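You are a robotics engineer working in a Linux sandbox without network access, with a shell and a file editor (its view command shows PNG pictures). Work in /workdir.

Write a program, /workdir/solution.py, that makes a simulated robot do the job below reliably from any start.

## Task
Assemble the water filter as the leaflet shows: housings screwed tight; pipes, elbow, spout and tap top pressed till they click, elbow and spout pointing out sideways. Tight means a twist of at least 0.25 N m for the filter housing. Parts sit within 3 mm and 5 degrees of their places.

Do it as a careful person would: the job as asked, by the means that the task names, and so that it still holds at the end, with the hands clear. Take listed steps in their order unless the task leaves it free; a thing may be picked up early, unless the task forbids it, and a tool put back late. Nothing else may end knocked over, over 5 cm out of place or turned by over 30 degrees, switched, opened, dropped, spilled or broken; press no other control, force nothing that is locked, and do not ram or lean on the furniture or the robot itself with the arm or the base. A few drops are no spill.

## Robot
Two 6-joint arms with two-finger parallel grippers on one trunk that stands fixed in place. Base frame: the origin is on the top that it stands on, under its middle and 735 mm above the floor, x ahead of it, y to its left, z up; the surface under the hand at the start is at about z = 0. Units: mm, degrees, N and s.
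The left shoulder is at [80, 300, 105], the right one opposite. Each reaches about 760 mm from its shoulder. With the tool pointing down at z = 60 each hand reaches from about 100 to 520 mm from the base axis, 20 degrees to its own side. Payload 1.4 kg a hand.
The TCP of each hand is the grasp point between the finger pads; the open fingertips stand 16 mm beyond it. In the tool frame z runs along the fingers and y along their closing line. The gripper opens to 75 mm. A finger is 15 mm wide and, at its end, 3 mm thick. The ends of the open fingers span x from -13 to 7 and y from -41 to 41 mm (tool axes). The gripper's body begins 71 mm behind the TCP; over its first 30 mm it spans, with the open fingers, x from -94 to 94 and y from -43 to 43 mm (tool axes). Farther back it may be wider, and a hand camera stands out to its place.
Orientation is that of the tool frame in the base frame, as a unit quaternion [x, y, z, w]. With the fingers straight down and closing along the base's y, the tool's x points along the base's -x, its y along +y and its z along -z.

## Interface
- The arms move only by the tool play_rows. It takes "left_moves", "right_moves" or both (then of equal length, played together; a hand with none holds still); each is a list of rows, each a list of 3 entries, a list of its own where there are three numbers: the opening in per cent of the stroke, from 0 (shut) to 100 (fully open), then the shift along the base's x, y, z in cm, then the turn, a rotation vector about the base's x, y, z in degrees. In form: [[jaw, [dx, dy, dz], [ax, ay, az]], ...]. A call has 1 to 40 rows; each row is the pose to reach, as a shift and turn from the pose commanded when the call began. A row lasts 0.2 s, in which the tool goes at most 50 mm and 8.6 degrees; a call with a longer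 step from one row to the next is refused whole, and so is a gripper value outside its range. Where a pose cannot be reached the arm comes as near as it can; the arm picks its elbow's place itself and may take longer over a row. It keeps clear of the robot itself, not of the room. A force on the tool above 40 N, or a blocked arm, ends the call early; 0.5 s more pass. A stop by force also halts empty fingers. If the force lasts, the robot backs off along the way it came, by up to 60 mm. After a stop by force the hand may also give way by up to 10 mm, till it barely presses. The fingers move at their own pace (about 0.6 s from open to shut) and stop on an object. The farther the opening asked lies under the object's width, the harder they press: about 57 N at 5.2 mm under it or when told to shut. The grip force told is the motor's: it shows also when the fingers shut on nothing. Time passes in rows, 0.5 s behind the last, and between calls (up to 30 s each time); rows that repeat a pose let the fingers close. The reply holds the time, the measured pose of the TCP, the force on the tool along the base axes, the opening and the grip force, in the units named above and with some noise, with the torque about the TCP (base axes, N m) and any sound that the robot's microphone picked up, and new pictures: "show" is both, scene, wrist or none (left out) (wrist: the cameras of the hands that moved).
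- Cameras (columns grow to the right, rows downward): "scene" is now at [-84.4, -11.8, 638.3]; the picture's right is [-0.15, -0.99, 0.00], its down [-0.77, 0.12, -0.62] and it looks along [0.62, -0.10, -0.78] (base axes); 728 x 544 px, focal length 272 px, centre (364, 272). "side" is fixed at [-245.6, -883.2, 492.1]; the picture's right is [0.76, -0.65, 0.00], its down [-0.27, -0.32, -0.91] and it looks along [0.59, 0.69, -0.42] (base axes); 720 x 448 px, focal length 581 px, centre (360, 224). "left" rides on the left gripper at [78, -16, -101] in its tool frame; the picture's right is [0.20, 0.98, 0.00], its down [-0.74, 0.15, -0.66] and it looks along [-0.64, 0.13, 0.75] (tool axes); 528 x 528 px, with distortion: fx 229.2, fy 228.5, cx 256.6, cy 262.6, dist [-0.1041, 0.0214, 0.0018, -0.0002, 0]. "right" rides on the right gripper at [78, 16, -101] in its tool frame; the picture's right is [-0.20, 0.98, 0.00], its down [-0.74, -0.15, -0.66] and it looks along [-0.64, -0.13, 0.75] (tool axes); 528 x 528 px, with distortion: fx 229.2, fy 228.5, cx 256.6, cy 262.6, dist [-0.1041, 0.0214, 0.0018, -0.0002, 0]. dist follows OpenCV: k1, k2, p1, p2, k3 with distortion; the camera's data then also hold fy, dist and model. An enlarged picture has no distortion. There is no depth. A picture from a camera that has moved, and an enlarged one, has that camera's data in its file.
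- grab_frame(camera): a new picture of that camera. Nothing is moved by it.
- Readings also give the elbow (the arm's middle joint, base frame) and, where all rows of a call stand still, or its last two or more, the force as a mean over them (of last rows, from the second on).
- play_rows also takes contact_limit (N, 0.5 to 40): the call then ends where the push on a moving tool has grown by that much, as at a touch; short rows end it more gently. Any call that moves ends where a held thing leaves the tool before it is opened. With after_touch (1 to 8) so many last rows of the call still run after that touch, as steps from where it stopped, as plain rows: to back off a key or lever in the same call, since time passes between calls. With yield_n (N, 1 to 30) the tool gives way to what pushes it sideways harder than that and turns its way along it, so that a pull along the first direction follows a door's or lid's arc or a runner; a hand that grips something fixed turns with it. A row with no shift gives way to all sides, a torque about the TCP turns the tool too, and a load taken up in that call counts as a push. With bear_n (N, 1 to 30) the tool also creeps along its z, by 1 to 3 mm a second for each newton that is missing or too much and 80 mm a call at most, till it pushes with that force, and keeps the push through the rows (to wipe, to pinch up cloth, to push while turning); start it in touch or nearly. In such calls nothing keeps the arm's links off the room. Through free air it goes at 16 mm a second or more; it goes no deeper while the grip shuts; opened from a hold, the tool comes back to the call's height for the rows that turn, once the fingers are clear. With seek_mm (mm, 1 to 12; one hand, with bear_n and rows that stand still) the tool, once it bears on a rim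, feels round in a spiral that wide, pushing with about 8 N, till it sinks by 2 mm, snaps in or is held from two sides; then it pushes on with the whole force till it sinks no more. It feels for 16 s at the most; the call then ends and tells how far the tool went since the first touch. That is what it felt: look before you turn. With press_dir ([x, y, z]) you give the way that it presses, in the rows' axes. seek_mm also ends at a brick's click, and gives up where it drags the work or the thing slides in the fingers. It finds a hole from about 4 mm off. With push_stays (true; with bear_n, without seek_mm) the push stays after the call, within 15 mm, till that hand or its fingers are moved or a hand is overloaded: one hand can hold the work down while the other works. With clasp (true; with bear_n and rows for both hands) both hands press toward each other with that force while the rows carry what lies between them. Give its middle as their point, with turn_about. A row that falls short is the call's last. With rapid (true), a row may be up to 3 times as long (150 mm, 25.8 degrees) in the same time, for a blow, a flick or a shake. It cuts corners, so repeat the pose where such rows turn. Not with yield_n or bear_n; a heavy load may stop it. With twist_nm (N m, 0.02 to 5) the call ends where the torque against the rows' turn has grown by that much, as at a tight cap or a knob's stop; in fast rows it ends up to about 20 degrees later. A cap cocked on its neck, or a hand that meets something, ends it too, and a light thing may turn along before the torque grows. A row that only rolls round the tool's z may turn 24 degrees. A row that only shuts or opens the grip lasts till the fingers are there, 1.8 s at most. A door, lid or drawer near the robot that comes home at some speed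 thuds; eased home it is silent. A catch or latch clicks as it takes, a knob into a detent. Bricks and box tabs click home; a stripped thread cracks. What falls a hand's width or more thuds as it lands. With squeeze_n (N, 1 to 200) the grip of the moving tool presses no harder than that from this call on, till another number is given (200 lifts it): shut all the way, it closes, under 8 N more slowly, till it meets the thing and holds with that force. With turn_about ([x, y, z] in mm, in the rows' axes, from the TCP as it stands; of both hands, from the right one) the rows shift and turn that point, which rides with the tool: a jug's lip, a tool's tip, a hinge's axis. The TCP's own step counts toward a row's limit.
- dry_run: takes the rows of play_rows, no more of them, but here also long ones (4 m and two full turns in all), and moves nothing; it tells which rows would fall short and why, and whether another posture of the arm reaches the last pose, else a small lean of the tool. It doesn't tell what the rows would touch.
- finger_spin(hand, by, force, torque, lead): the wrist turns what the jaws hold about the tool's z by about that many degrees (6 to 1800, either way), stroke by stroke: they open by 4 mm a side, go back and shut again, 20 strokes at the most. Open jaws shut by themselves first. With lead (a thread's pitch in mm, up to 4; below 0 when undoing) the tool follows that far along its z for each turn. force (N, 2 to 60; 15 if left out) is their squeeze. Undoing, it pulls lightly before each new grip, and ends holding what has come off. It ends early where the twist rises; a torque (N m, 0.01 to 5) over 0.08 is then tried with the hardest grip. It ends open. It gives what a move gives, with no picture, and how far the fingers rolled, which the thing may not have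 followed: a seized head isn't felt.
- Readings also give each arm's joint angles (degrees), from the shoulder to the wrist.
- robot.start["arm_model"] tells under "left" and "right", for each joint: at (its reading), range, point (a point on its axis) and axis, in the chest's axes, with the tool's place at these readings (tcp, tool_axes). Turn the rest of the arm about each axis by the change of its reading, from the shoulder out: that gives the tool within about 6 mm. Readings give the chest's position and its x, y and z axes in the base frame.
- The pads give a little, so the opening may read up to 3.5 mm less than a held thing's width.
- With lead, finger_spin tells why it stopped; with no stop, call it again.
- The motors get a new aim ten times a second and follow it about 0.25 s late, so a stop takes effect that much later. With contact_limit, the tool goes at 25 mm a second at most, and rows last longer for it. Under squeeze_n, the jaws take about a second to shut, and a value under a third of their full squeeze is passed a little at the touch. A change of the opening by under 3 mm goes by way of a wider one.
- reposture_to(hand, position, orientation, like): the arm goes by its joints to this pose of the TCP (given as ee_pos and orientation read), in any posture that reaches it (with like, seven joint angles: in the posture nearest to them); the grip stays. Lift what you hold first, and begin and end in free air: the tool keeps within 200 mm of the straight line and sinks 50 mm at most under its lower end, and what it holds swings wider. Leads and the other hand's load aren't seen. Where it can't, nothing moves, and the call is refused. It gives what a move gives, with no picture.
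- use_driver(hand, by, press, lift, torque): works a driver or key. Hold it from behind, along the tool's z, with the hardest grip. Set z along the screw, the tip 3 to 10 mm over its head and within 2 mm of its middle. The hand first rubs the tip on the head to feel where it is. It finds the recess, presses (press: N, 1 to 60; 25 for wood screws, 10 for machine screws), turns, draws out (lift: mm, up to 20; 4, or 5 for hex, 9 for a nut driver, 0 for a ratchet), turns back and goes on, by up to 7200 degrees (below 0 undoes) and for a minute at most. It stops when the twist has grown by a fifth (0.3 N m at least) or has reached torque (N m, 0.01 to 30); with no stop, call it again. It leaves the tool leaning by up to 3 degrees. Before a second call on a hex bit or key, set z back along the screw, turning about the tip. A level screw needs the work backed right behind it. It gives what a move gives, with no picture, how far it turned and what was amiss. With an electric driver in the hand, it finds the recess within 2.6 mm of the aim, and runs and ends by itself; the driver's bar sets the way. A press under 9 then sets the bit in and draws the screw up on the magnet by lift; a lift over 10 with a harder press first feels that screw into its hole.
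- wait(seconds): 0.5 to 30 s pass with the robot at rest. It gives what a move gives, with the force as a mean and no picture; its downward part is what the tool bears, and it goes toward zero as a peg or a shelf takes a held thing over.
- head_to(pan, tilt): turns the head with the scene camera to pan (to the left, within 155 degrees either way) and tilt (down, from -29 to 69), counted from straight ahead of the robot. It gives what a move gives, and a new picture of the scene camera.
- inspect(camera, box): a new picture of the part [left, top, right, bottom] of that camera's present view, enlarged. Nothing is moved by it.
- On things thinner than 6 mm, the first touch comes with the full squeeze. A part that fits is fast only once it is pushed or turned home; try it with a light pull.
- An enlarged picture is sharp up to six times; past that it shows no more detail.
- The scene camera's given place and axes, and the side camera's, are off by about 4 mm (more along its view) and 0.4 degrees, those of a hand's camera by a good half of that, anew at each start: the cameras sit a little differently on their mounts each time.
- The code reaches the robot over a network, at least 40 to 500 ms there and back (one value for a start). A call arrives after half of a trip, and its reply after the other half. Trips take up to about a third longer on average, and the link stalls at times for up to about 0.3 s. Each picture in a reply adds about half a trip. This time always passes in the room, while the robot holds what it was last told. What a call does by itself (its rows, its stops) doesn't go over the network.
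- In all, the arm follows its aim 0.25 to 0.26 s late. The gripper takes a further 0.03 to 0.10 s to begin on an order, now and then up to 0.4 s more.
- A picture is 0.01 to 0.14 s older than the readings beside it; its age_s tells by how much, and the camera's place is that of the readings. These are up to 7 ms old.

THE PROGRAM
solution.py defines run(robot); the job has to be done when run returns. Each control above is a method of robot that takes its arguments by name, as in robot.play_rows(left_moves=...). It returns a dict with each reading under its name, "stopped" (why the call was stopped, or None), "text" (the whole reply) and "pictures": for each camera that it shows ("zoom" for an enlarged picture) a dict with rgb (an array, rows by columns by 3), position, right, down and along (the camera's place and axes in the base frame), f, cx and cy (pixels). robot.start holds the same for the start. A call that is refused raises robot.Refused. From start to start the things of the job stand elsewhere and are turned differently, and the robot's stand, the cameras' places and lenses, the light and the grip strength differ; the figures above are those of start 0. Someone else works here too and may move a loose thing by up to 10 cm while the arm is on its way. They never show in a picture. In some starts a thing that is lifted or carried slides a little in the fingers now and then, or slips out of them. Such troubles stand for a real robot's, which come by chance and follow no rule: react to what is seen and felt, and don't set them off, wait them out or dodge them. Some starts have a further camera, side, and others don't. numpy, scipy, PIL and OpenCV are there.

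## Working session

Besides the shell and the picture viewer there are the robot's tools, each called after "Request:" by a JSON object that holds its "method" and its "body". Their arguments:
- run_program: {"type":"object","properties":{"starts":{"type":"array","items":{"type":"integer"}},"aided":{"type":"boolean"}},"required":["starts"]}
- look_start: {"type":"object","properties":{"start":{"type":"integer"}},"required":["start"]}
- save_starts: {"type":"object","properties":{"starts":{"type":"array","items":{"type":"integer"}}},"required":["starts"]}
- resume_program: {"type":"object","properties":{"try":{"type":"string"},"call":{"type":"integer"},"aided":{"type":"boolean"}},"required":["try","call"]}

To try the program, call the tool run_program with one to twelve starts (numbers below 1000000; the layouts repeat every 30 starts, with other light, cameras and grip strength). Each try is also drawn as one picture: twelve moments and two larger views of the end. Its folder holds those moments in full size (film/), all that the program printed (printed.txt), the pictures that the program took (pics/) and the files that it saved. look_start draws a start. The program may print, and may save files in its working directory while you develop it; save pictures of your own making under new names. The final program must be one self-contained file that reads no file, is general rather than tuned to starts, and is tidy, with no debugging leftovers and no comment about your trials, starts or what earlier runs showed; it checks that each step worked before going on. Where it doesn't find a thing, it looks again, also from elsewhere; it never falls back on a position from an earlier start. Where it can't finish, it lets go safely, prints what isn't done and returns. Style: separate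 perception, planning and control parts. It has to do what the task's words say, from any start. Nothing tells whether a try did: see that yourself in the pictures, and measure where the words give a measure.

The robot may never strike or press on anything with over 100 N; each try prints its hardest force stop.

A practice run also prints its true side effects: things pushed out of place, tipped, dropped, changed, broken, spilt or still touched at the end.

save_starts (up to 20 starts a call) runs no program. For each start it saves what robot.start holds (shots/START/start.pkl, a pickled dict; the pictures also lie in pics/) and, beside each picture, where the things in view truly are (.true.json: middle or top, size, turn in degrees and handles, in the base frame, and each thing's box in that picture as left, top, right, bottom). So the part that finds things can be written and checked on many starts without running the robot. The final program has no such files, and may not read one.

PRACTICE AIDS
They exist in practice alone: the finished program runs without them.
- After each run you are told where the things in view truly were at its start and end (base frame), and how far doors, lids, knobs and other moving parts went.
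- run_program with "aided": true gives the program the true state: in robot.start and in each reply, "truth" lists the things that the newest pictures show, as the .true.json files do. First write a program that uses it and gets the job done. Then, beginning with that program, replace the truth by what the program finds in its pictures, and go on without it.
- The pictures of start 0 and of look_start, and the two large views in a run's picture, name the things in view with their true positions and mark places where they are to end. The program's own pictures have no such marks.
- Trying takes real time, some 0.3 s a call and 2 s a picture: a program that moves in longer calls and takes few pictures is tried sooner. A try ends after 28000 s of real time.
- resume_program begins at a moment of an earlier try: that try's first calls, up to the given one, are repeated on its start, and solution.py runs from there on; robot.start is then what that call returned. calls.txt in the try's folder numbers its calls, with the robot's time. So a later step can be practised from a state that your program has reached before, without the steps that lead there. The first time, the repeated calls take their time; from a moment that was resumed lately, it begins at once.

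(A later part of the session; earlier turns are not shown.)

Request:
{"method": "run_program", "body": {"starts": [30,31,33,37,40,42,43,44,45,66,69,87], "aided": false}}

```text
start 30: the program ran to its end; ended at 1698 s after 738 calls; force stops 0; side effects: none; picture: runs/023_start30/film.png
truly, at the start (base frame, mm): filter base middle [315.0, -148.0, 41.0], turned 166.0 degrees; red seal ring middle [270.0, -323.0, 23.0], turned -90.0 degrees; white sediment cartridge middle [452.0, 213.0, 62.0], turned 124.0 degrees; grey top guide middle [196.0, 301.0, 11.0], turned -64.0 degrees; red seal ring middle [270.0, -408.0, 23.0], turned -90.0 degrees; black carbon cartridge middle [175.0, 109.0, 50.0], turned -141.0 degrees; grey top guide middle [228.0, 382.0, 12.0], turned -88.0 degrees; red seal ring middle [270.0, -493.0, 23.0], turned -90.0 degrees; orange resin cartridge middle [164.0, 183.0, 18.0], turned -91.0 degrees; grey top guide middle [412.0, 109.0, 24.0], turned -165.0 degrees; chrome trim ring middle [311.0, -578.0, 6.0], turned -103.0 degrees; filter housing middle [310.0, 79.0, 72.0], turned -174.0 degrees; filter housing middle [176.0, 16.0, 60.0], turned 172.0 degrees; filter housing middle [412.0, 396.0, 60.0], turned 68.0 degrees; blue link pipe middle [175.0, -310.0, 18.0], turned -145.0 degrees; blue link pipe middle [175.0, -418.0, 18.0], turned 58.0 degrees
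truly, at the end (base frame, mm): filter base middle [312.0, -152.0, 41.0], turned 166.0 degrees; red seal ring middle [247.0, -165.0, 47.0], turned -29.0 degrees; white sediment cartridge middle [412.0, -204.0, 97.0], turned 80.0 degrees; grey top guide middle [245.0, -164.0, 146.0], turned 26.0 degrees; red seal ring middle [329.0, -184.0, 48.0], turned 2.0 degrees; black carbon cartridge middle [330.0, -184.0, 96.0], turned 162.0 degrees; grey top guide middle [328.0, -185.0, 147.0], turned 156.0 degrees; red seal ring middle [412.0, -203.0, 49.0], turned -149.0 degrees; orange resin cartridge middle [247.0, -164.0, 94.0], turned 122.0 degrees; grey top guide middle [410.0, -205.0, 148.0], turned 105.0 degrees; chrome trim ring middle [173.0, -149.0, 49.0], turned 92.0 degrees; filter housing middle [412.0, -204.0, 111.0], turned 89.0 degrees; filter housing middle [246.0, -164.0, 109.0], turned 97.0 degrees; filter housing middle [329.0, -184.0, 110.0], turned -30.0 degrees; blue link pipe middle [305.0, -105.0, 63.0], turned -16.0 degrees; blue link pipe middle [388.0, -125.0, 64.0], turned 165.0 degrees
failed [] last 17

start 31: the program ran to its end; ended at 1871 s after 941 calls; force stops 0; side effects: none; picture: runs/023_start31/film.png
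truly, at the start (base frame, mm): filter base middle [350.0, 102.0, 43.0], turned -90.0 degrees; red seal ring middle [270.0, -123.0, 23.0], turned -90.0 degrees; white sediment cartridge middle [231.0, 523.0, 62.0], turned 135.0 degrees; grey top guide middle [222.0, 321.0, 24.0], turned 90.0 degrees; red seal ring middle [270.0, -208.0, 23.0], turned -90.0 degrees; black carbon cartridge middle [524.0, 209.0, 62.0], turned -4.0 degrees; grey top guide middle [176.0, 217.0, 12.0], turned 104.0 degrees; red seal ring middle [270.0, -293.0, 23.0], turned -90.0 degrees; orange resin cartridge middle [196.0, 439.0, 50.0], turned -143.0 degrees; grey top guide middle [397.0, 493.0, 24.0], turned 118.0 degrees; chrome trim ring middle [481.0, 28.0, 18.0], turned 151.0 degrees; filter housing middle [407.0, 591.0, 60.0], turned 45.0 degrees; filter housing middle [505.0, 515.0, 72.0], turned -100.0 degrees; filter housing middle [513.0, 278.0, 72.0], turned -77.0 degrees; blue link pipe middle [191.0, 171.0, 18.0], turned -131.0 degrees; blue link pipe middle [332.0, -150.0, 24.0], turned 17.0 degrees
truly, at the end (base frame, mm): filter base middle [350.0, 102.0, 43.0], turned -90.0 degrees; red seal ring middle [377.0, 213.0, 49.0], turned -105.0 degrees; white sediment cartridge middle [377.0, 212.0, 97.0], turned 102.0 degrees; grey top guide middle [376.0, 212.0, 149.0], turned 43.0 degrees; red seal ring middle [376.0, 127.0, 49.0], turned -30.0 degrees; black carbon cartridge middle [377.0, 127.0, 97.0], turned -110.0 degrees; grey top guide middle [377.0, 126.0, 149.0], turned 44.0 degrees; red seal ring middle [378.0, 42.0, 49.0], turned -16.0 degrees; orange resin cartridge middle [377.0, 42.0, 97.0], turned -176.0 degrees; grey top guide middle [377.0, 41.0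, 149.0], turned 69.0 degrees; chrome trim ring middle [380.0, -34.0, 53.0], turned -82.0 degrees; filter housing middle [377.0, 212.0, 111.0], turned -18.0 degrees; filter housing middle [377.0, 42.0, 111.0], turned -137.0 degrees; filter housing middle [377.0, 127.0, 111.0], turned -69.0 degrees; blue link pipe middle [306.0, 170.0, 65.0], turned -91.0 degrees; blue link pipe middle [306.0, 85.0, 65.0], turned -90.0 degrees
failed [] last 17

start 33: the program ran to its end; ended at 2499 s after 957 calls; force stops 0; side effects: none; picture: runs/023_start33/film.png
truly, at the start (base frame, mm): filter base middle [310.0, -137.0, 41.0], turned 1.0 degrees; red seal ring middle [270.0, -423.0, 23.0], turned -90.0 degrees; white sediment cartridge middle [160.0, 201.0, 18.0], turned 90.0 degrees; grey top guide middle [325.0, 35.0, 24.0], turned -100.0 degrees; red seal ring middle [270.0, -508.0, 23.0], turned -90.0 degrees; black carbon cartridge middle [528.0, -136.0, 62.0], turned 138.0 degrees; grey top guide middle [196.0, 107.0, 12.0], turned -89.0 degrees; red seal ring middle [270.0, -593.0, 23.0], turned -90.0 degrees; orange resin cartridge middle [399.0, -9.0, 62.0], turned 124.0 degrees; grey top guide middle [544.0, -46.0, 24.0], turned -46.0 degrees; chrome trim ring middle [387.0, -416.0, 18.0], turned -109.0 degrees; filter housing middle [525.0, 115.0, 72.0], turned -33.0 degrees; filter housing middle [178.0, 9.0, 60.0], turned 113.0 degrees; filter housing middle [400.0, 295.0, 60.0], turned -78.0 degrees; blue link pipe middle [376.0, -491.0, 30.0], turned 107.0 degrees; blue link pipe middle [189.0, -308.0, 18.0], turned 136.0 degrees
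truly, at the end (base frame, mm): filter base middle [300.0, -138.0, 41.0], turned 2.0 degrees; red seal ring middle [188.0, -115.0, 46.0], turned -45.0 degrees; white sediment cartridge middle [188.0, -114.0, 94.0], turned -103.0 degrees; grey top guide middle [187.0, -114.0, 145.0], turned -99.0 degrees; red seal ring middle [273.0, -112.0, 47.0], turned 62.0 degrees; black carbon cartridge middle [273.0, -111.0, 95.0], turned 100.0 degrees; grey top guide middle [272.0, -112.0, 146.0], turned 143.0 degrees; red seal ring middle [358.0, -109.0, 48.0], turned -163.0 degrees; orange resin cartridge middle [357.0, -109.0, 96.0], turned 96.0 degrees; chrome trim ring middle [434.0, -104.0, 53.0], turned -127.0 degrees; filter housing middle [273.0, -112.0, 109.0], turned -108.0 degrees; filter housing middle [358.0, -109.0, 110.0], turned 138.0 degrees; filter housing middle [188.0, -115.0, 108.0], turned -144.0 degrees; blue link pipe middle [234.0, -184.0, 62.0], turned -179.0 degrees; blue link pipe middle [318.0, -181.0, 63.0], turned -178.0 degrees; green inlet elbow middle [482.0, -663.0, 12.0], turned -56.0 degrees
failed [14] last 17

start 37: the program ran to its end; ended at 2118 s after 974 calls; force stops 0; side effects: none; picture: runs/023_start37/film.png
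truly, at the start (base frame, mm): filter base middle [276.0, 14.0, 40.0], turned 2.0 degrees; red seal ring middle [270.0, -123.0, 23.0], turned -90.0 degrees; white sediment cartridge middle [151.0, 129.0, 18.0], turned -87.0 degrees; grey top guide middle [194.0, 358.0, 12.0], turned -119.0 degrees; red seal ring middle [270.0, -208.0, 23.0], turned -90.0 degrees; black carbon cartridge middle [289.0, 127.0, 62.0], turned -55.0 degrees; grey top guide middle [416.0, 388.0, 24.0], turned 60.0 degrees; red seal ring middle [270.0, -293.0, 23.0], turned -90.0 degrees; orange resin cartridge middle [514.0, 507.0, 62.0], turned -2.0 degrees; grey top guide middle [542.0, 383.0, 24.0], turned 26.0 degrees; chrome trim ring middle [150.0, -362.0, 6.0], turned 24.0 degrees; filter housing middle [411.0, 541.0, 72.0], turned 14.0 degrees; filter housing middle [425.0, 311.0, 72.0], turned 168.0 degrees; filter housing middle [285.0, 586.0, 60.0], turned -55.0 degrees; blue link pipe middle [427.0, -318.0, 30.0], turned 170.0 degrees; blue link pipe middle [498.0, -109.0, 30.0], turned 80.0 degrees
truly, at the end (base frame, mm): filter base middle [265.0, 13.0, 40.0], turned 1.0 degrees; red seal ring middle [239.0, 41.0, 47.0], turned -90.0 degrees; white sediment cartridge middle [154.0, 40.0, 93.0], turned -68.0 degrees; grey top guide middle [153.0, 39.0, 144.0], turned -149.0 degrees; red seal ring middle [325.0, 41.0, 48.0], turned 135.0 degrees; black carbon cartridge middle [238.0, 41.0, 94.0], turned -161.0 degrees; grey top guide middle [322.0, 42.0, 147.0], turned 127.0 degrees; red seal ring middle [154.0, 39.0, 45.0], turned 31.0 degrees; orange resin cartridge middle [324.0, 41.0, 96.0], turned -92.0 degrees; grey top guide middle [238.0, 41.0, 146.0], turned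 -23.0 degrees; chrome trim ring middle [400.0, 44.0, 53.0], turned -64.0 degrees; filter housing middle [324.0, 41.0, 110.0], turned -113.0 degrees; filter housing middle [239.0, 40.0, 109.0], turned 70.0 degrees; filter housing middle [154.0, 39.0, 107.0], turned -92.0 degrees; blue link pipe middle [198.0, -31.0, 61.0], turned -178.0 degrees; blue link pipe middle [283.0, -31.0, 63.0], turned -179.0 degrees
failed [] last 17

start 40: the program ran to its end; ended at 1577 s after 782 calls; force stops 0; side effects: none; picture: runs/023_start40/film.png
truly, at the start (base frame, mm): filter base middle [350.0, 102.0, 43.0], turned -90.0 degrees; red seal ring middle [270.0, -123.0, 23.0], turned -90.0 degrees; white sediment cartridge middle [183.0, 396.0, 50.0], turned -153.0 degrees; grey top guide middle [545.0, 459.0, 24.0], turned 153.0 degrees; red seal ring middle [270.0, -208.0, 23.0], turned -90.0 degrees; black carbon cartridge middle [222.0, 228.0, 62.0], turned 153.0 degrees; grey top guide middle [263.0, 452.0, 24.0], turned 83.0 degrees; red seal ring middle [270.0, -293.0, 23.0], turned -90.0 degrees; orange resin cartridge middle [414.0, 310.0, 62.0], turned -18.0 degrees; grey top guide middle [518.0, 352.0, 24.0], turned 165.0 degrees; chrome trim ring middle [373.0, -265.0, 18.0], turned -146.0 degrees; filter housing middle [463.0, 497.0, 72.0], turned -94.0 degrees; filter housing middle [183.0, 510.0, 60.0], turned 100.0 degrees; filter housing middle [282.0, 547.0, 72.0], turned 168.0 degrees; blue link pipe middle [453.0, -115.0, 30.0], turned -10.0 degrees; blue link pipe middle [381.0, -383.0, 7.0], turned 68.0 degrees
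truly, at the end (base frame, mm): filter base middle [349.0, 103.0, 43.0], turned -90.0 degrees; red seal ring middle [377.0, 213.0, 49.0], turned -97.0 degrees; white sediment cartridge middle [377.0, 213.0, 97.0], turned 178.0 degrees; grey top guide middle [375.0, 42.0, 149.0], turned 76.0 degrees; red seal ring middle [375.0, 128.0, 49.0], turned -30.0 degrees; black carbon cartridge middle [377.0, 128.0, 97.0], turned 62.0 degrees; grey top guide middle [377.0, 213.0, 149.0], turned 54.0 degrees; red seal ring middle [375.0, 43.0, 49.0], turned -45.0 degrees; orange resin cartridge middle [375.0, 43.0, 97.0], turned -49.0 degrees; grey top guide middle [376.0, 129.0, 149.0], turned 122.0 degrees; chrome trim ring middle [378.0, -32.0, 53.0], turned 43.0 degrees; filter housing middle [376.0, 43.0, 111.0], turned -133.0 degrees; filter housing middle [376.0, 128.0, 111.0], turned 90.0 degrees; filter housing middle [377.0, 213.0, 111.0], turned 49.0 degrees; blue link pipe middle [305.0, 171.0, 65.0], turned -91.0 degrees; blue link pipe middle [305.0, 86.0, 65.0], turned -90.0 degrees
failed [] last 17

start 42: the program ran to its end; ended at 2284 s after 1137 calls; force stops 0; side effects: none; picture: runs/023_start42/film.png
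truly, at the start (base frame, mm): filter base middle [358.0, -87.0, 43.0], turned -90.0 degrees; red seal ring middle [277.0, -312.0, 23.0], turned -90.0 degrees; white sediment cartridge middle [516.0, 272.0, 62.0], turned -82.0 degrees; grey top guide middle [232.0, 223.0, 24.0], turned -63.0 degrees; red seal ring middle [277.0, -397.0, 23.0], turned -90.0 degrees; black carbon cartridge middle [551.0, 205.0, 62.0], turned 44.0 degrees; grey top guide middle [207.0, 347.0, 12.0], turned -160.0 degrees; red seal ring middle [277.0, -482.0, 23.0], turned -90.0 degrees; orange resin cartridge middle [497.0, 70.0, 62.0], turned 111.0 degrees; grey top guide middle [197.0, -83.0, 16.0], turned 76.0 degrees; chrome trim ring middle [490.0, -594.0, 6.0], turned 170.0 degrees; filter housing middle [537.0, 345.0, 72.0], turned -134.0 degrees; filter housing middle [365.0, 233.0, 72.0], turned -2.0 degrees; filter housing middle [381.0, 330.0, 72.0], turned 0.0 degrees; blue link pipe middle [206.0, -175.0, 12.0], turned -134.0 degrees; blue link pipe middle [267.0, -560.0, 18.0], turned -54.0 degrees
truly, at the end (base frame, mm): filter base middle [358.0, -87.0, 43.0], turned -90.0 degrees; red seal ring middle [385.0, -62.0, 49.0], turned -150.0 degrees; white sediment cartridge middle [385.0, 23.0, 97.0], turned -154.0 degrees; grey top guide middle [385.0, 23.0, 149.0], turned -108.0 degrees; red seal ring middle [384.0, -147.0, 49.0], turned -165.0 degrees; black carbon cartridge middle [385.0, -62.0, 97.0], turned -1.0 degrees; grey top guide middle [386.0, -62.0, 149.0], turned -177.0 degrees; red seal ring middle [384.0, 24.0, 49.0], turned -29.0 degrees; orange resin cartridge middle [384.0, -147.0, 97.0], turned 35.0 degrees; grey top guide middle [385.0,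 -147.0, 149.0], turned -66.0 degrees; chrome trim ring middle [388.0, -223.0, 53.0], turned -130.0 degrees; filter housing middle [385.0, -147.0, 111.0], turned -167.0 degrees; filter housing middle [385.0, 23.0, 111.0], turned -55.0 degrees; filter housing middle [385.0, -62.0, 111.0], turned -7.0 degrees; blue link pipe middle [314.0, -104.0, 65.0], turned 90.0 degrees; blue link pipe middle [314.0, -19.0, 65.0], turned 92.0 degrees
failed [14] last 17

start 43: the program ran to its end; ended at 1628 s after 724 calls; force stops 0; side effects: none; picture: runs/023_start43/film.png
truly, at the start (base frame, mm): filter base middle [350.0, 2.0, 43.0], turned -90.0 degrees; red seal ring middle [270.0, -223.0, 23.0], turned -90.0 degrees; white sediment cartridge middle [474.0, 6.0, 62.0], turned 171.0 degrees; grey top guide middle [202.0, 256.0, 12.0], turned 53.0 degrees; red seal ring middle [270.0, -308.0, 23.0], turned -90.0 degrees; black carbon cartridge middle [164.0, 0.0, 18.0], turned 86.0 degrees; grey top guide middle [185.0, 53.0, 12.0], turned -112.0 degrees; red seal ring middle [270.0, -393.0, 23.0], turned -90.0 degrees; orange resin cartridge middle [527.0, 317.0, 62.0], turned -106.0 degrees; grey top guide middle [229.0, 378.0, 24.0], turned -13.0 degrees; chrome trim ring middle [213.0, -119.0, 15.0], turned 65.0 degrees; filter housing middle [263.0, 485.0, 60.0], turned -49.0 degrees; filter housing middle [359.0, 360.0, 72.0], turned 47.0 degrees; filter housing middle [391.0, 488.0, 60.0], turned -72.0 degrees; blue link pipe middle [203.0, -192.0, 18.0], turned 85.0 degrees; blue link pipe middle [424.0, -324.0, 30.0], turned -98.0 degrees
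truly, at the end (base frame, mm): filter base middle [349.0, 3.0, 43.0], turned -90.0 degrees; red seal ring middle [375.0, 113.0, 49.0], turned -45.0 degrees; white sediment cartridge middle [376.0, 113.0, 97.0], turned -175.0 degrees; grey top guide middle [377.0, 28.0, 149.0], turned -7.0 degrees; red seal ring middle [376.0, -56.0, 50.0], turned -120.0 degrees; black carbon cartridge middle [377.0, 28.0, 97.0], turned -130.0 degrees; grey top guide middle [377.0, -57.0, 149.0], turned 171.0 degrees; red seal ring middle [375.0, 27.0, 49.0], turned -44.0 degrees; orange resin cartridge middle [377.0, -57.0, 97.0], turned -149.0 degrees; grey top guide middle [377.0, 113.0, 149.0], turned -103.0 degrees; chrome trim ring middle [380.0, -132.0, 53.0], turned -98.0 degrees; filter housing middle [376.0, 28.0, 111.0], turned -39.0 degrees; filter housing middle [376.0, 113.0, 111.0], turned 10.0 degrees; filter housing middle [377.0, -57.0, 111.0], turned -90.0 degrees; blue link pipe middle [305.0, -15.0, 65.0], turned 92.0 degrees; blue link pipe middle [305.0, 70.0, 65.0], turned -91.0 degrees
failed [] last 17

start 44: the program ran to its end; ended at 1454 s after 720 calls; force stops 0; side effects: none; picture: runs/023_start44/film.png
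truly, at the start (base frame, mm): filter base middle [350.0, -98.0, 43.0], turned -90.0 degrees; red seal ring middle [270.0, -323.0, 23.0], turned -90.0 degrees; white sediment cartridge middle [183.0, 282.0, 50.0], turned 155.0 degrees; grey top guide middle [437.0, 313.0, 24.0], turned 69.0 degrees; red seal ring middle [270.0, -408.0, 23.0], turned -90.0 degrees; black carbon cartridge middle [310.0, 315.0, 62.0], turned 60.0 degrees; grey top guide middle [404.0, 160.0, 24.0], turned 13.0 degrees; red seal ring middle [270.0, -493.0, 23.0], turned -90.0 degrees; orange resin cartridge middle [279.0, 395.0, 50.0], turned -93.0 degrees; grey top guide middle [200.0, 203.0, 12.0], turned 139.0 degrees; chrome trim ring middle [498.0, -603.0, 6.0], turned -135.0 degrees; filter housing middle [509.0, 40.0, 72.0], turned 156.0 degrees; filter housing middle [183.0, 50.0, 60.0], turned -154.0 degrees; filter housing middle [534.0, 207.0, 72.0], turned 73.0 degrees; blue link pipe middle [465.0, -205.0, 30.0], turned -98.0 degrees; blue link pipe middle [496.0, -336.0, 30.0], turned 104.0 degrees
truly, at the end (base frame, mm): filter base middle [349.0, -98.0, 43.0], turned -90.0 degrees; red seal ring middle [377.0, -158.0, 49.0], turned -45.0 degrees; white sediment cartridge middle [375.0, 13.0, 97.0], turned 82.0 degrees; grey top guide middle [375.0, 13.0, 149.0], turned 24.0 degrees; red seal ring middle [376.0, -73.0, 50.0], turned -14.0 degrees; black carbon cartridge middle [377.0, -72.0, 97.0], turned 9.0 degrees; grey top guide middle [377.0, -158.0, 149.0], turned -78.0 degrees; red seal ring middle [375.0, 11.0, 49.0], turned -45.0 degrees; orange resin cartridge middle [377.0, -157.0, 97.0], turned -119.0 degrees; grey top guide middle [376.0, -72.0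, 149.0], turned 136.0 degrees; chrome trim ring middle [380.0, -232.0, 53.0], turned -76.0 degrees; filter housing middle [376.0, -72.0, 111.0], turned 90.0 degrees; filter housing middle [376.0, 13.0, 111.0], turned -73.0 degrees; filter housing middle [377.0, -157.0, 111.0], turned 14.0 degrees; blue link pipe middle [306.0, -115.0, 65.0], turned -88.0 degrees; blue link pipe middle [305.0, -30.0, 65.0], turned 90.0 degrees
failed [] last 17

start 45: the program ran to its end; ended at 2099 s after 1197 calls; force stops 0; side effects: none; picture: runs/023_start45/film.png
truly, at the start (base frame, mm): filter base middle [544.0, 95.0, 43.0], turned 179.0 degrees; red seal ring middle [270.0, -223.0, 23.0], turned -90.0 degrees; white sediment cartridge middle [247.0, 37.0, 62.0], turned 62.0 degrees; grey top guide middle [377.0, 475.0, 12.0], turned 81.0 degrees; red seal ring middle [270.0, -308.0, 23.0], turned -90.0 degrees; black carbon cartridge middle [300.0, 385.0, 62.0], turned -12.0 degrees; grey top guide middle [514.0, 407.0, 24.0], turned 160.0 degrees; red seal ring middle [270.0, -393.0, 23.0], turned -90.0 degrees; orange resin cartridge middle [310.0, 160.0, 62.0], turned 10.0 degrees; grey top guide middle [540.0, 289.0, 24.0], turned -151.0 degrees; chrome trim ring middle [168.0, -269.0, 6.0], turned -168.0 degrees; filter housing middle [219.0, 531.0, 28.0], turned -162.0 degrees; filter housing middle [445.0, 312.0, 72.0], turned -90.0 degrees; filter housing middle [518.0, 221.0, 72.0], turned 3.0 degrees; blue link pipe middle [401.0, -94.0, 30.0], turned -29.0 degrees; blue link pipe middle [328.0, 17.0, 30.0], turned 0.0 degrees
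truly, at the end (base frame, mm): filter base middle [544.0, 94.0, 43.0], turned 179.0 degrees; red seal ring middle [654.0, 65.0, 50.0], turned -14.0 degrees; white sediment cartridge middle [653.0, 66.0, 97.0], turned 32.0 degrees; grey top guide middle [568.0, 67.0, 149.0], turned -38.0 degrees; red seal ring middle [569.0, 67.0, 49.0], turned -122.0 degrees; black carbon cartridge middle [568.0, 67.0, 97.0], turned -31.0 degrees; grey top guide middle [653.0, 66.0, 149.0], turned -175.0 degrees; red seal ring middle [483.0, 69.0, 49.0], turned -61.0 degrees; orange resin cartridge middle [484.0, 69.0, 97.0], turned -20.0 degrees; grey top guide middle [485.0, 69.0, 149.0], turned -46.0 degrees; chrome trim ring middle [408.0, 67.0, 53.0], turned -81.0 degrees; filter housing middle [483.0, 68.0, 111.0], turned 57.0 degrees; filter housing middle [653.0, 66.0, 112.0], turned -118.0 degrees; filter housing middle [568.0, 67.0, 111.0], turned -6.0 degrees; blue link pipe middle [527.0, 139.0, 65.0], turned -1.0 degrees; blue link pipe middle [612.0, 137.0, 65.0], turned -1.0 degrees
failed [] last 17

start 66: the program ran to its end; ended at 1818 s after 928 calls; force stops 0; side effects: none; picture: runs/023_start66/film.png
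truly, at the start (base frame, mm): filter base middle [265.0, -55.0, 41.0], turned 166.0 degrees; red seal ring middle [220.0, -273.0, 23.0], turned -90.0 degrees; white sediment cartridge middle [136.0, 204.0, 50.0], turned -120.0 degrees; grey top guide middle [328.0, 293.0, 24.0], turned -139.0 degrees; red seal ring middle [220.0, -358.0, 23.0], turned -90.0 degrees; black carbon cartridge middle [479.0, 264.0, 62.0], turned 99.0 degrees; grey top guide middle [251.0, 138.0, 24.0], turned -158.0 degrees; red seal ring middle [220.0, -443.0, 23.0], turned -90.0 degrees; orange resin cartridge middle [352.0, 89.0, 62.0], turned 155.0 degrees; grey top guide middle [129.0, 362.0, 12.0], turned -78.0 degrees; chrome trim ring middle [395.0, -383.0, 18.0], turned -90.0 degrees; filter housing middle [378.0, 461.0, 28.0], turned 180.0 degrees; filter housing middle [208.0, 481.0, 28.0], turned 1.0 degrees; filter housing middle [356.0, 190.0, 72.0], turned -7.0 degrees; blue link pipe middle [305.0, -283.0, 30.0], turned -90.0 degrees; blue link pipe middle [323.0, -442.0, 30.0], turned -66.0 degrees
truly, at the end (base frame, mm): filter base middle [256.0, -57.0, 41.0], turned 166.0 degrees; red seal ring middle [355.0, -109.0, 49.0], turned -104.0 degrees; white sediment cartridge middle [356.0, -110.0, 97.0], turned 136.0 degrees; grey top guide middle [272.0, -89.0, 147.0], turned 146.0 degrees; red seal ring middle [192.0, -69.0, 47.0], turned 76.0 degrees; black carbon cartridge middle [273.0, -89.0, 96.0], turned 42.0 degrees; grey top guide middle [354.0, -110.0, 148.0], turned 155.0 degrees; red seal ring middle [274.0, -90.0, 48.0], turned -134.0 degrees; orange resin cartridge middle [191.0, -68.0, 94.0], turned 98.0 degrees; grey top guide middle [129.0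, 362.0, 12.0], turned -78.0 degrees; chrome trim ring middle [117.0, -53.0, 49.0], turned 137.0 degrees; filter housing middle [273.0, -89.0, 110.0], turned 55.0 degrees; filter housing middle [191.0, -68.0, 109.0], turned -75.0 degrees; filter housing middle [356.0, -109.0, 111.0], turned -59.0 degrees; blue link pipe middle [332.0, -30.0, 64.0], turned 165.0 degrees; blue link pipe middle [250.0, -10.0, 63.0], turned 165.0 degrees
failed [8] last 17

start 69: the program ran to its end; ended at 1525 s after 671 calls; force stops 0; side effects: none; picture: runs/023_start69/film.png
truly, at the start (base frame, mm): filter base middle [245.0, -9.0, 40.0], turned -18.0 degrees; red seal ring middle [270.0, -223.0, 23.0], turned -90.0 degrees; white sediment cartridge middle [229.0, 145.0, 62.0], turned 65.0 degrees; grey top guide middle [532.0, 401.0, 24.0], turned 75.0 degrees; red seal ring middle [270.0, -308.0, 23.0], turned -90.0 degrees; black carbon cartridge middle [245.0, 481.0, 50.0], turned 107.0 degrees; grey top guide middle [475.0, 411.0, 24.0], turned -161.0 degrees; red seal ring middle [270.0, -393.0, 23.0], turned -90.0 degrees; orange resin cartridge middle [151.0, 376.0, 18.0], turned 91.0 degrees; grey top guide middle [232.0, 266.0, 24.0], turned -90.0 degrees; chrome trim ring middle [232.0, -461.0, 13.0], turned -73.0 degrees; filter housing middle [529.0, 279.0, 72.0], turned -91.0 degrees; filter housing middle [393.0, 482.0, 60.0], turned -17.0 degrees; filter housing middle [513.0, 167.0, 72.0], turned 179.0 degrees; blue link pipe middle [389.0, -328.0, 30.0], turned -74.0 degrees; blue link pipe middle [419.0, -496.0, 18.0], turned -28.0 degrees
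truly, at the end (base frame, mm): filter base middle [231.0, -12.0, 40.0], turned -28.0 degrees; red seal ring middle [146.0, 63.0, 44.0], turned -118.0 degrees; white sediment cartridge middle [145.0, 64.0, 92.0], turned -68.0 degrees; red seal ring middle [296.0, -16.0, 49.0], turned -133.0 degrees; black carbon cartridge middle [219.0, 23.0, 94.0], turned 4.0 degrees; grey top guide middle [218.0, 23.0, 146.0], turned 110.0 degrees; red seal ring middle [220.0, 23.0, 47.0], turned -72.0 degrees; orange resin cartridge middle [294.0, -17.0, 96.0], turned 107.0 degrees; grey top guide middle [144.0, 64.0, 143.0], turned 150.0 degrees; chrome trim ring middle [363.0, -50.0, 54.0], turned -44.0 degrees; filter housing middle [219.0, 23.0, 108.0], turned 141.0 degrees; filter housing middle [145.0, 64.0, 106.0], turned -94.0 degrees; filter housing middle [294.0, -17.0, 111.0], turned 112.0 degrees; blue link pipe middle [150.0, -19.0, 60.0], turned -30.0 degrees; blue link pipe middle [224.0, -59.0, 62.0], turned 154.0 degrees; green inlet elbow middle [78.0, 20.0, 59.0], turned -28.0 degrees
failed [] last 17

start 87: the program ran to its end; ended at 1634 s after 774 calls; force stops 0; side effects: none; picture: runs/023_start87/film.png
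truly, at the start (base frame, mm): filter base middle [333.0, 175.0, 41.0], turned 168.0 degrees; red seal ring middle [270.0, -123.0, 23.0], turned -90.0 degrees; white sediment cartridge middle [271.0, 578.0, 50.0], turned -119.0 degrees; grey top guide middle [201.0, 556.0, 12.0], turned 15.0 degrees; red seal ring middle [270.0, -208.0, 23.0], turned -90.0 degrees; black carbon cartridge middle [399.0, 617.0, 18.0], turned -5.0 degrees; grey top guide middle [187.0, 454.0, 12.0], turned 149.0 degrees; red seal ring middle [270.0, -293.0, 23.0], turned -90.0 degrees; orange resin cartridge middle [426.0, 375.0, 62.0], turned -92.0 degrees; grey top guide middle [202.0, 386.0, 12.0], turned 89.0 degrees; chrome trim ring middle [386.0, -398.0, 6.0], turned 147.0 degrees; filter housing middle [445.0, 497.0, 72.0], turned -90.0 degrees; filter housing middle [330.0, 406.0, 72.0], turned -13.0 degrees; filter housing middle [468.0, 592.0, 60.0], turned -54.0 degrees; blue link pipe middle [370.0, 18.0, 30.0], turned -4.0 degrees; blue link pipe middle [204.0, -270.0, 18.0], turned 82.0 degrees
truly, at the end (base frame, mm): filter base middle [329.0, 173.0, 41.0], turned 169.0 degrees; red seal ring middle [430.0, 125.0, 49.0], turned -26.0 degrees; white sediment cartridge middle [430.0, 125.0, 97.0], turned -129.0 degrees; grey top guide middle [262.0, 159.0, 146.0], turned -175.0 degrees; red seal ring middle [264.0, 157.0, 47.0], turned -10.0 degrees; black carbon cartridge middle [347.0, 142.0, 96.0], turned 153.0 degrees; grey top guide middle [429.0, 125.0, 148.0], turned 124.0 degrees; red seal ring middle [347.0, 141.0, 48.0], turned -116.0 degrees; orange resin cartridge middle [264.0, 159.0, 95.0], turned -177.0 degrees; grey top guide middle [346.0, 142.0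, 147.0], turned 122.0 degrees; chrome trim ring middle [190.0, 170.0, 50.0], turned 104.0 degrees; filter housing middle [347.0, 142.0, 110.0], turned -153.0 degrees; filter housing middle [431.0, 125.0, 111.0], turned -4.0 degrees; filter housing middle [264.0, 158.0, 109.0], turned -165.0 degrees; blue link pipe middle [403.0, 203.0, 64.0], turned -10.0 degrees; blue link pipe middle [320.0, 220.0, 63.0], turned 169.0 degrees
failed [] last 17
```

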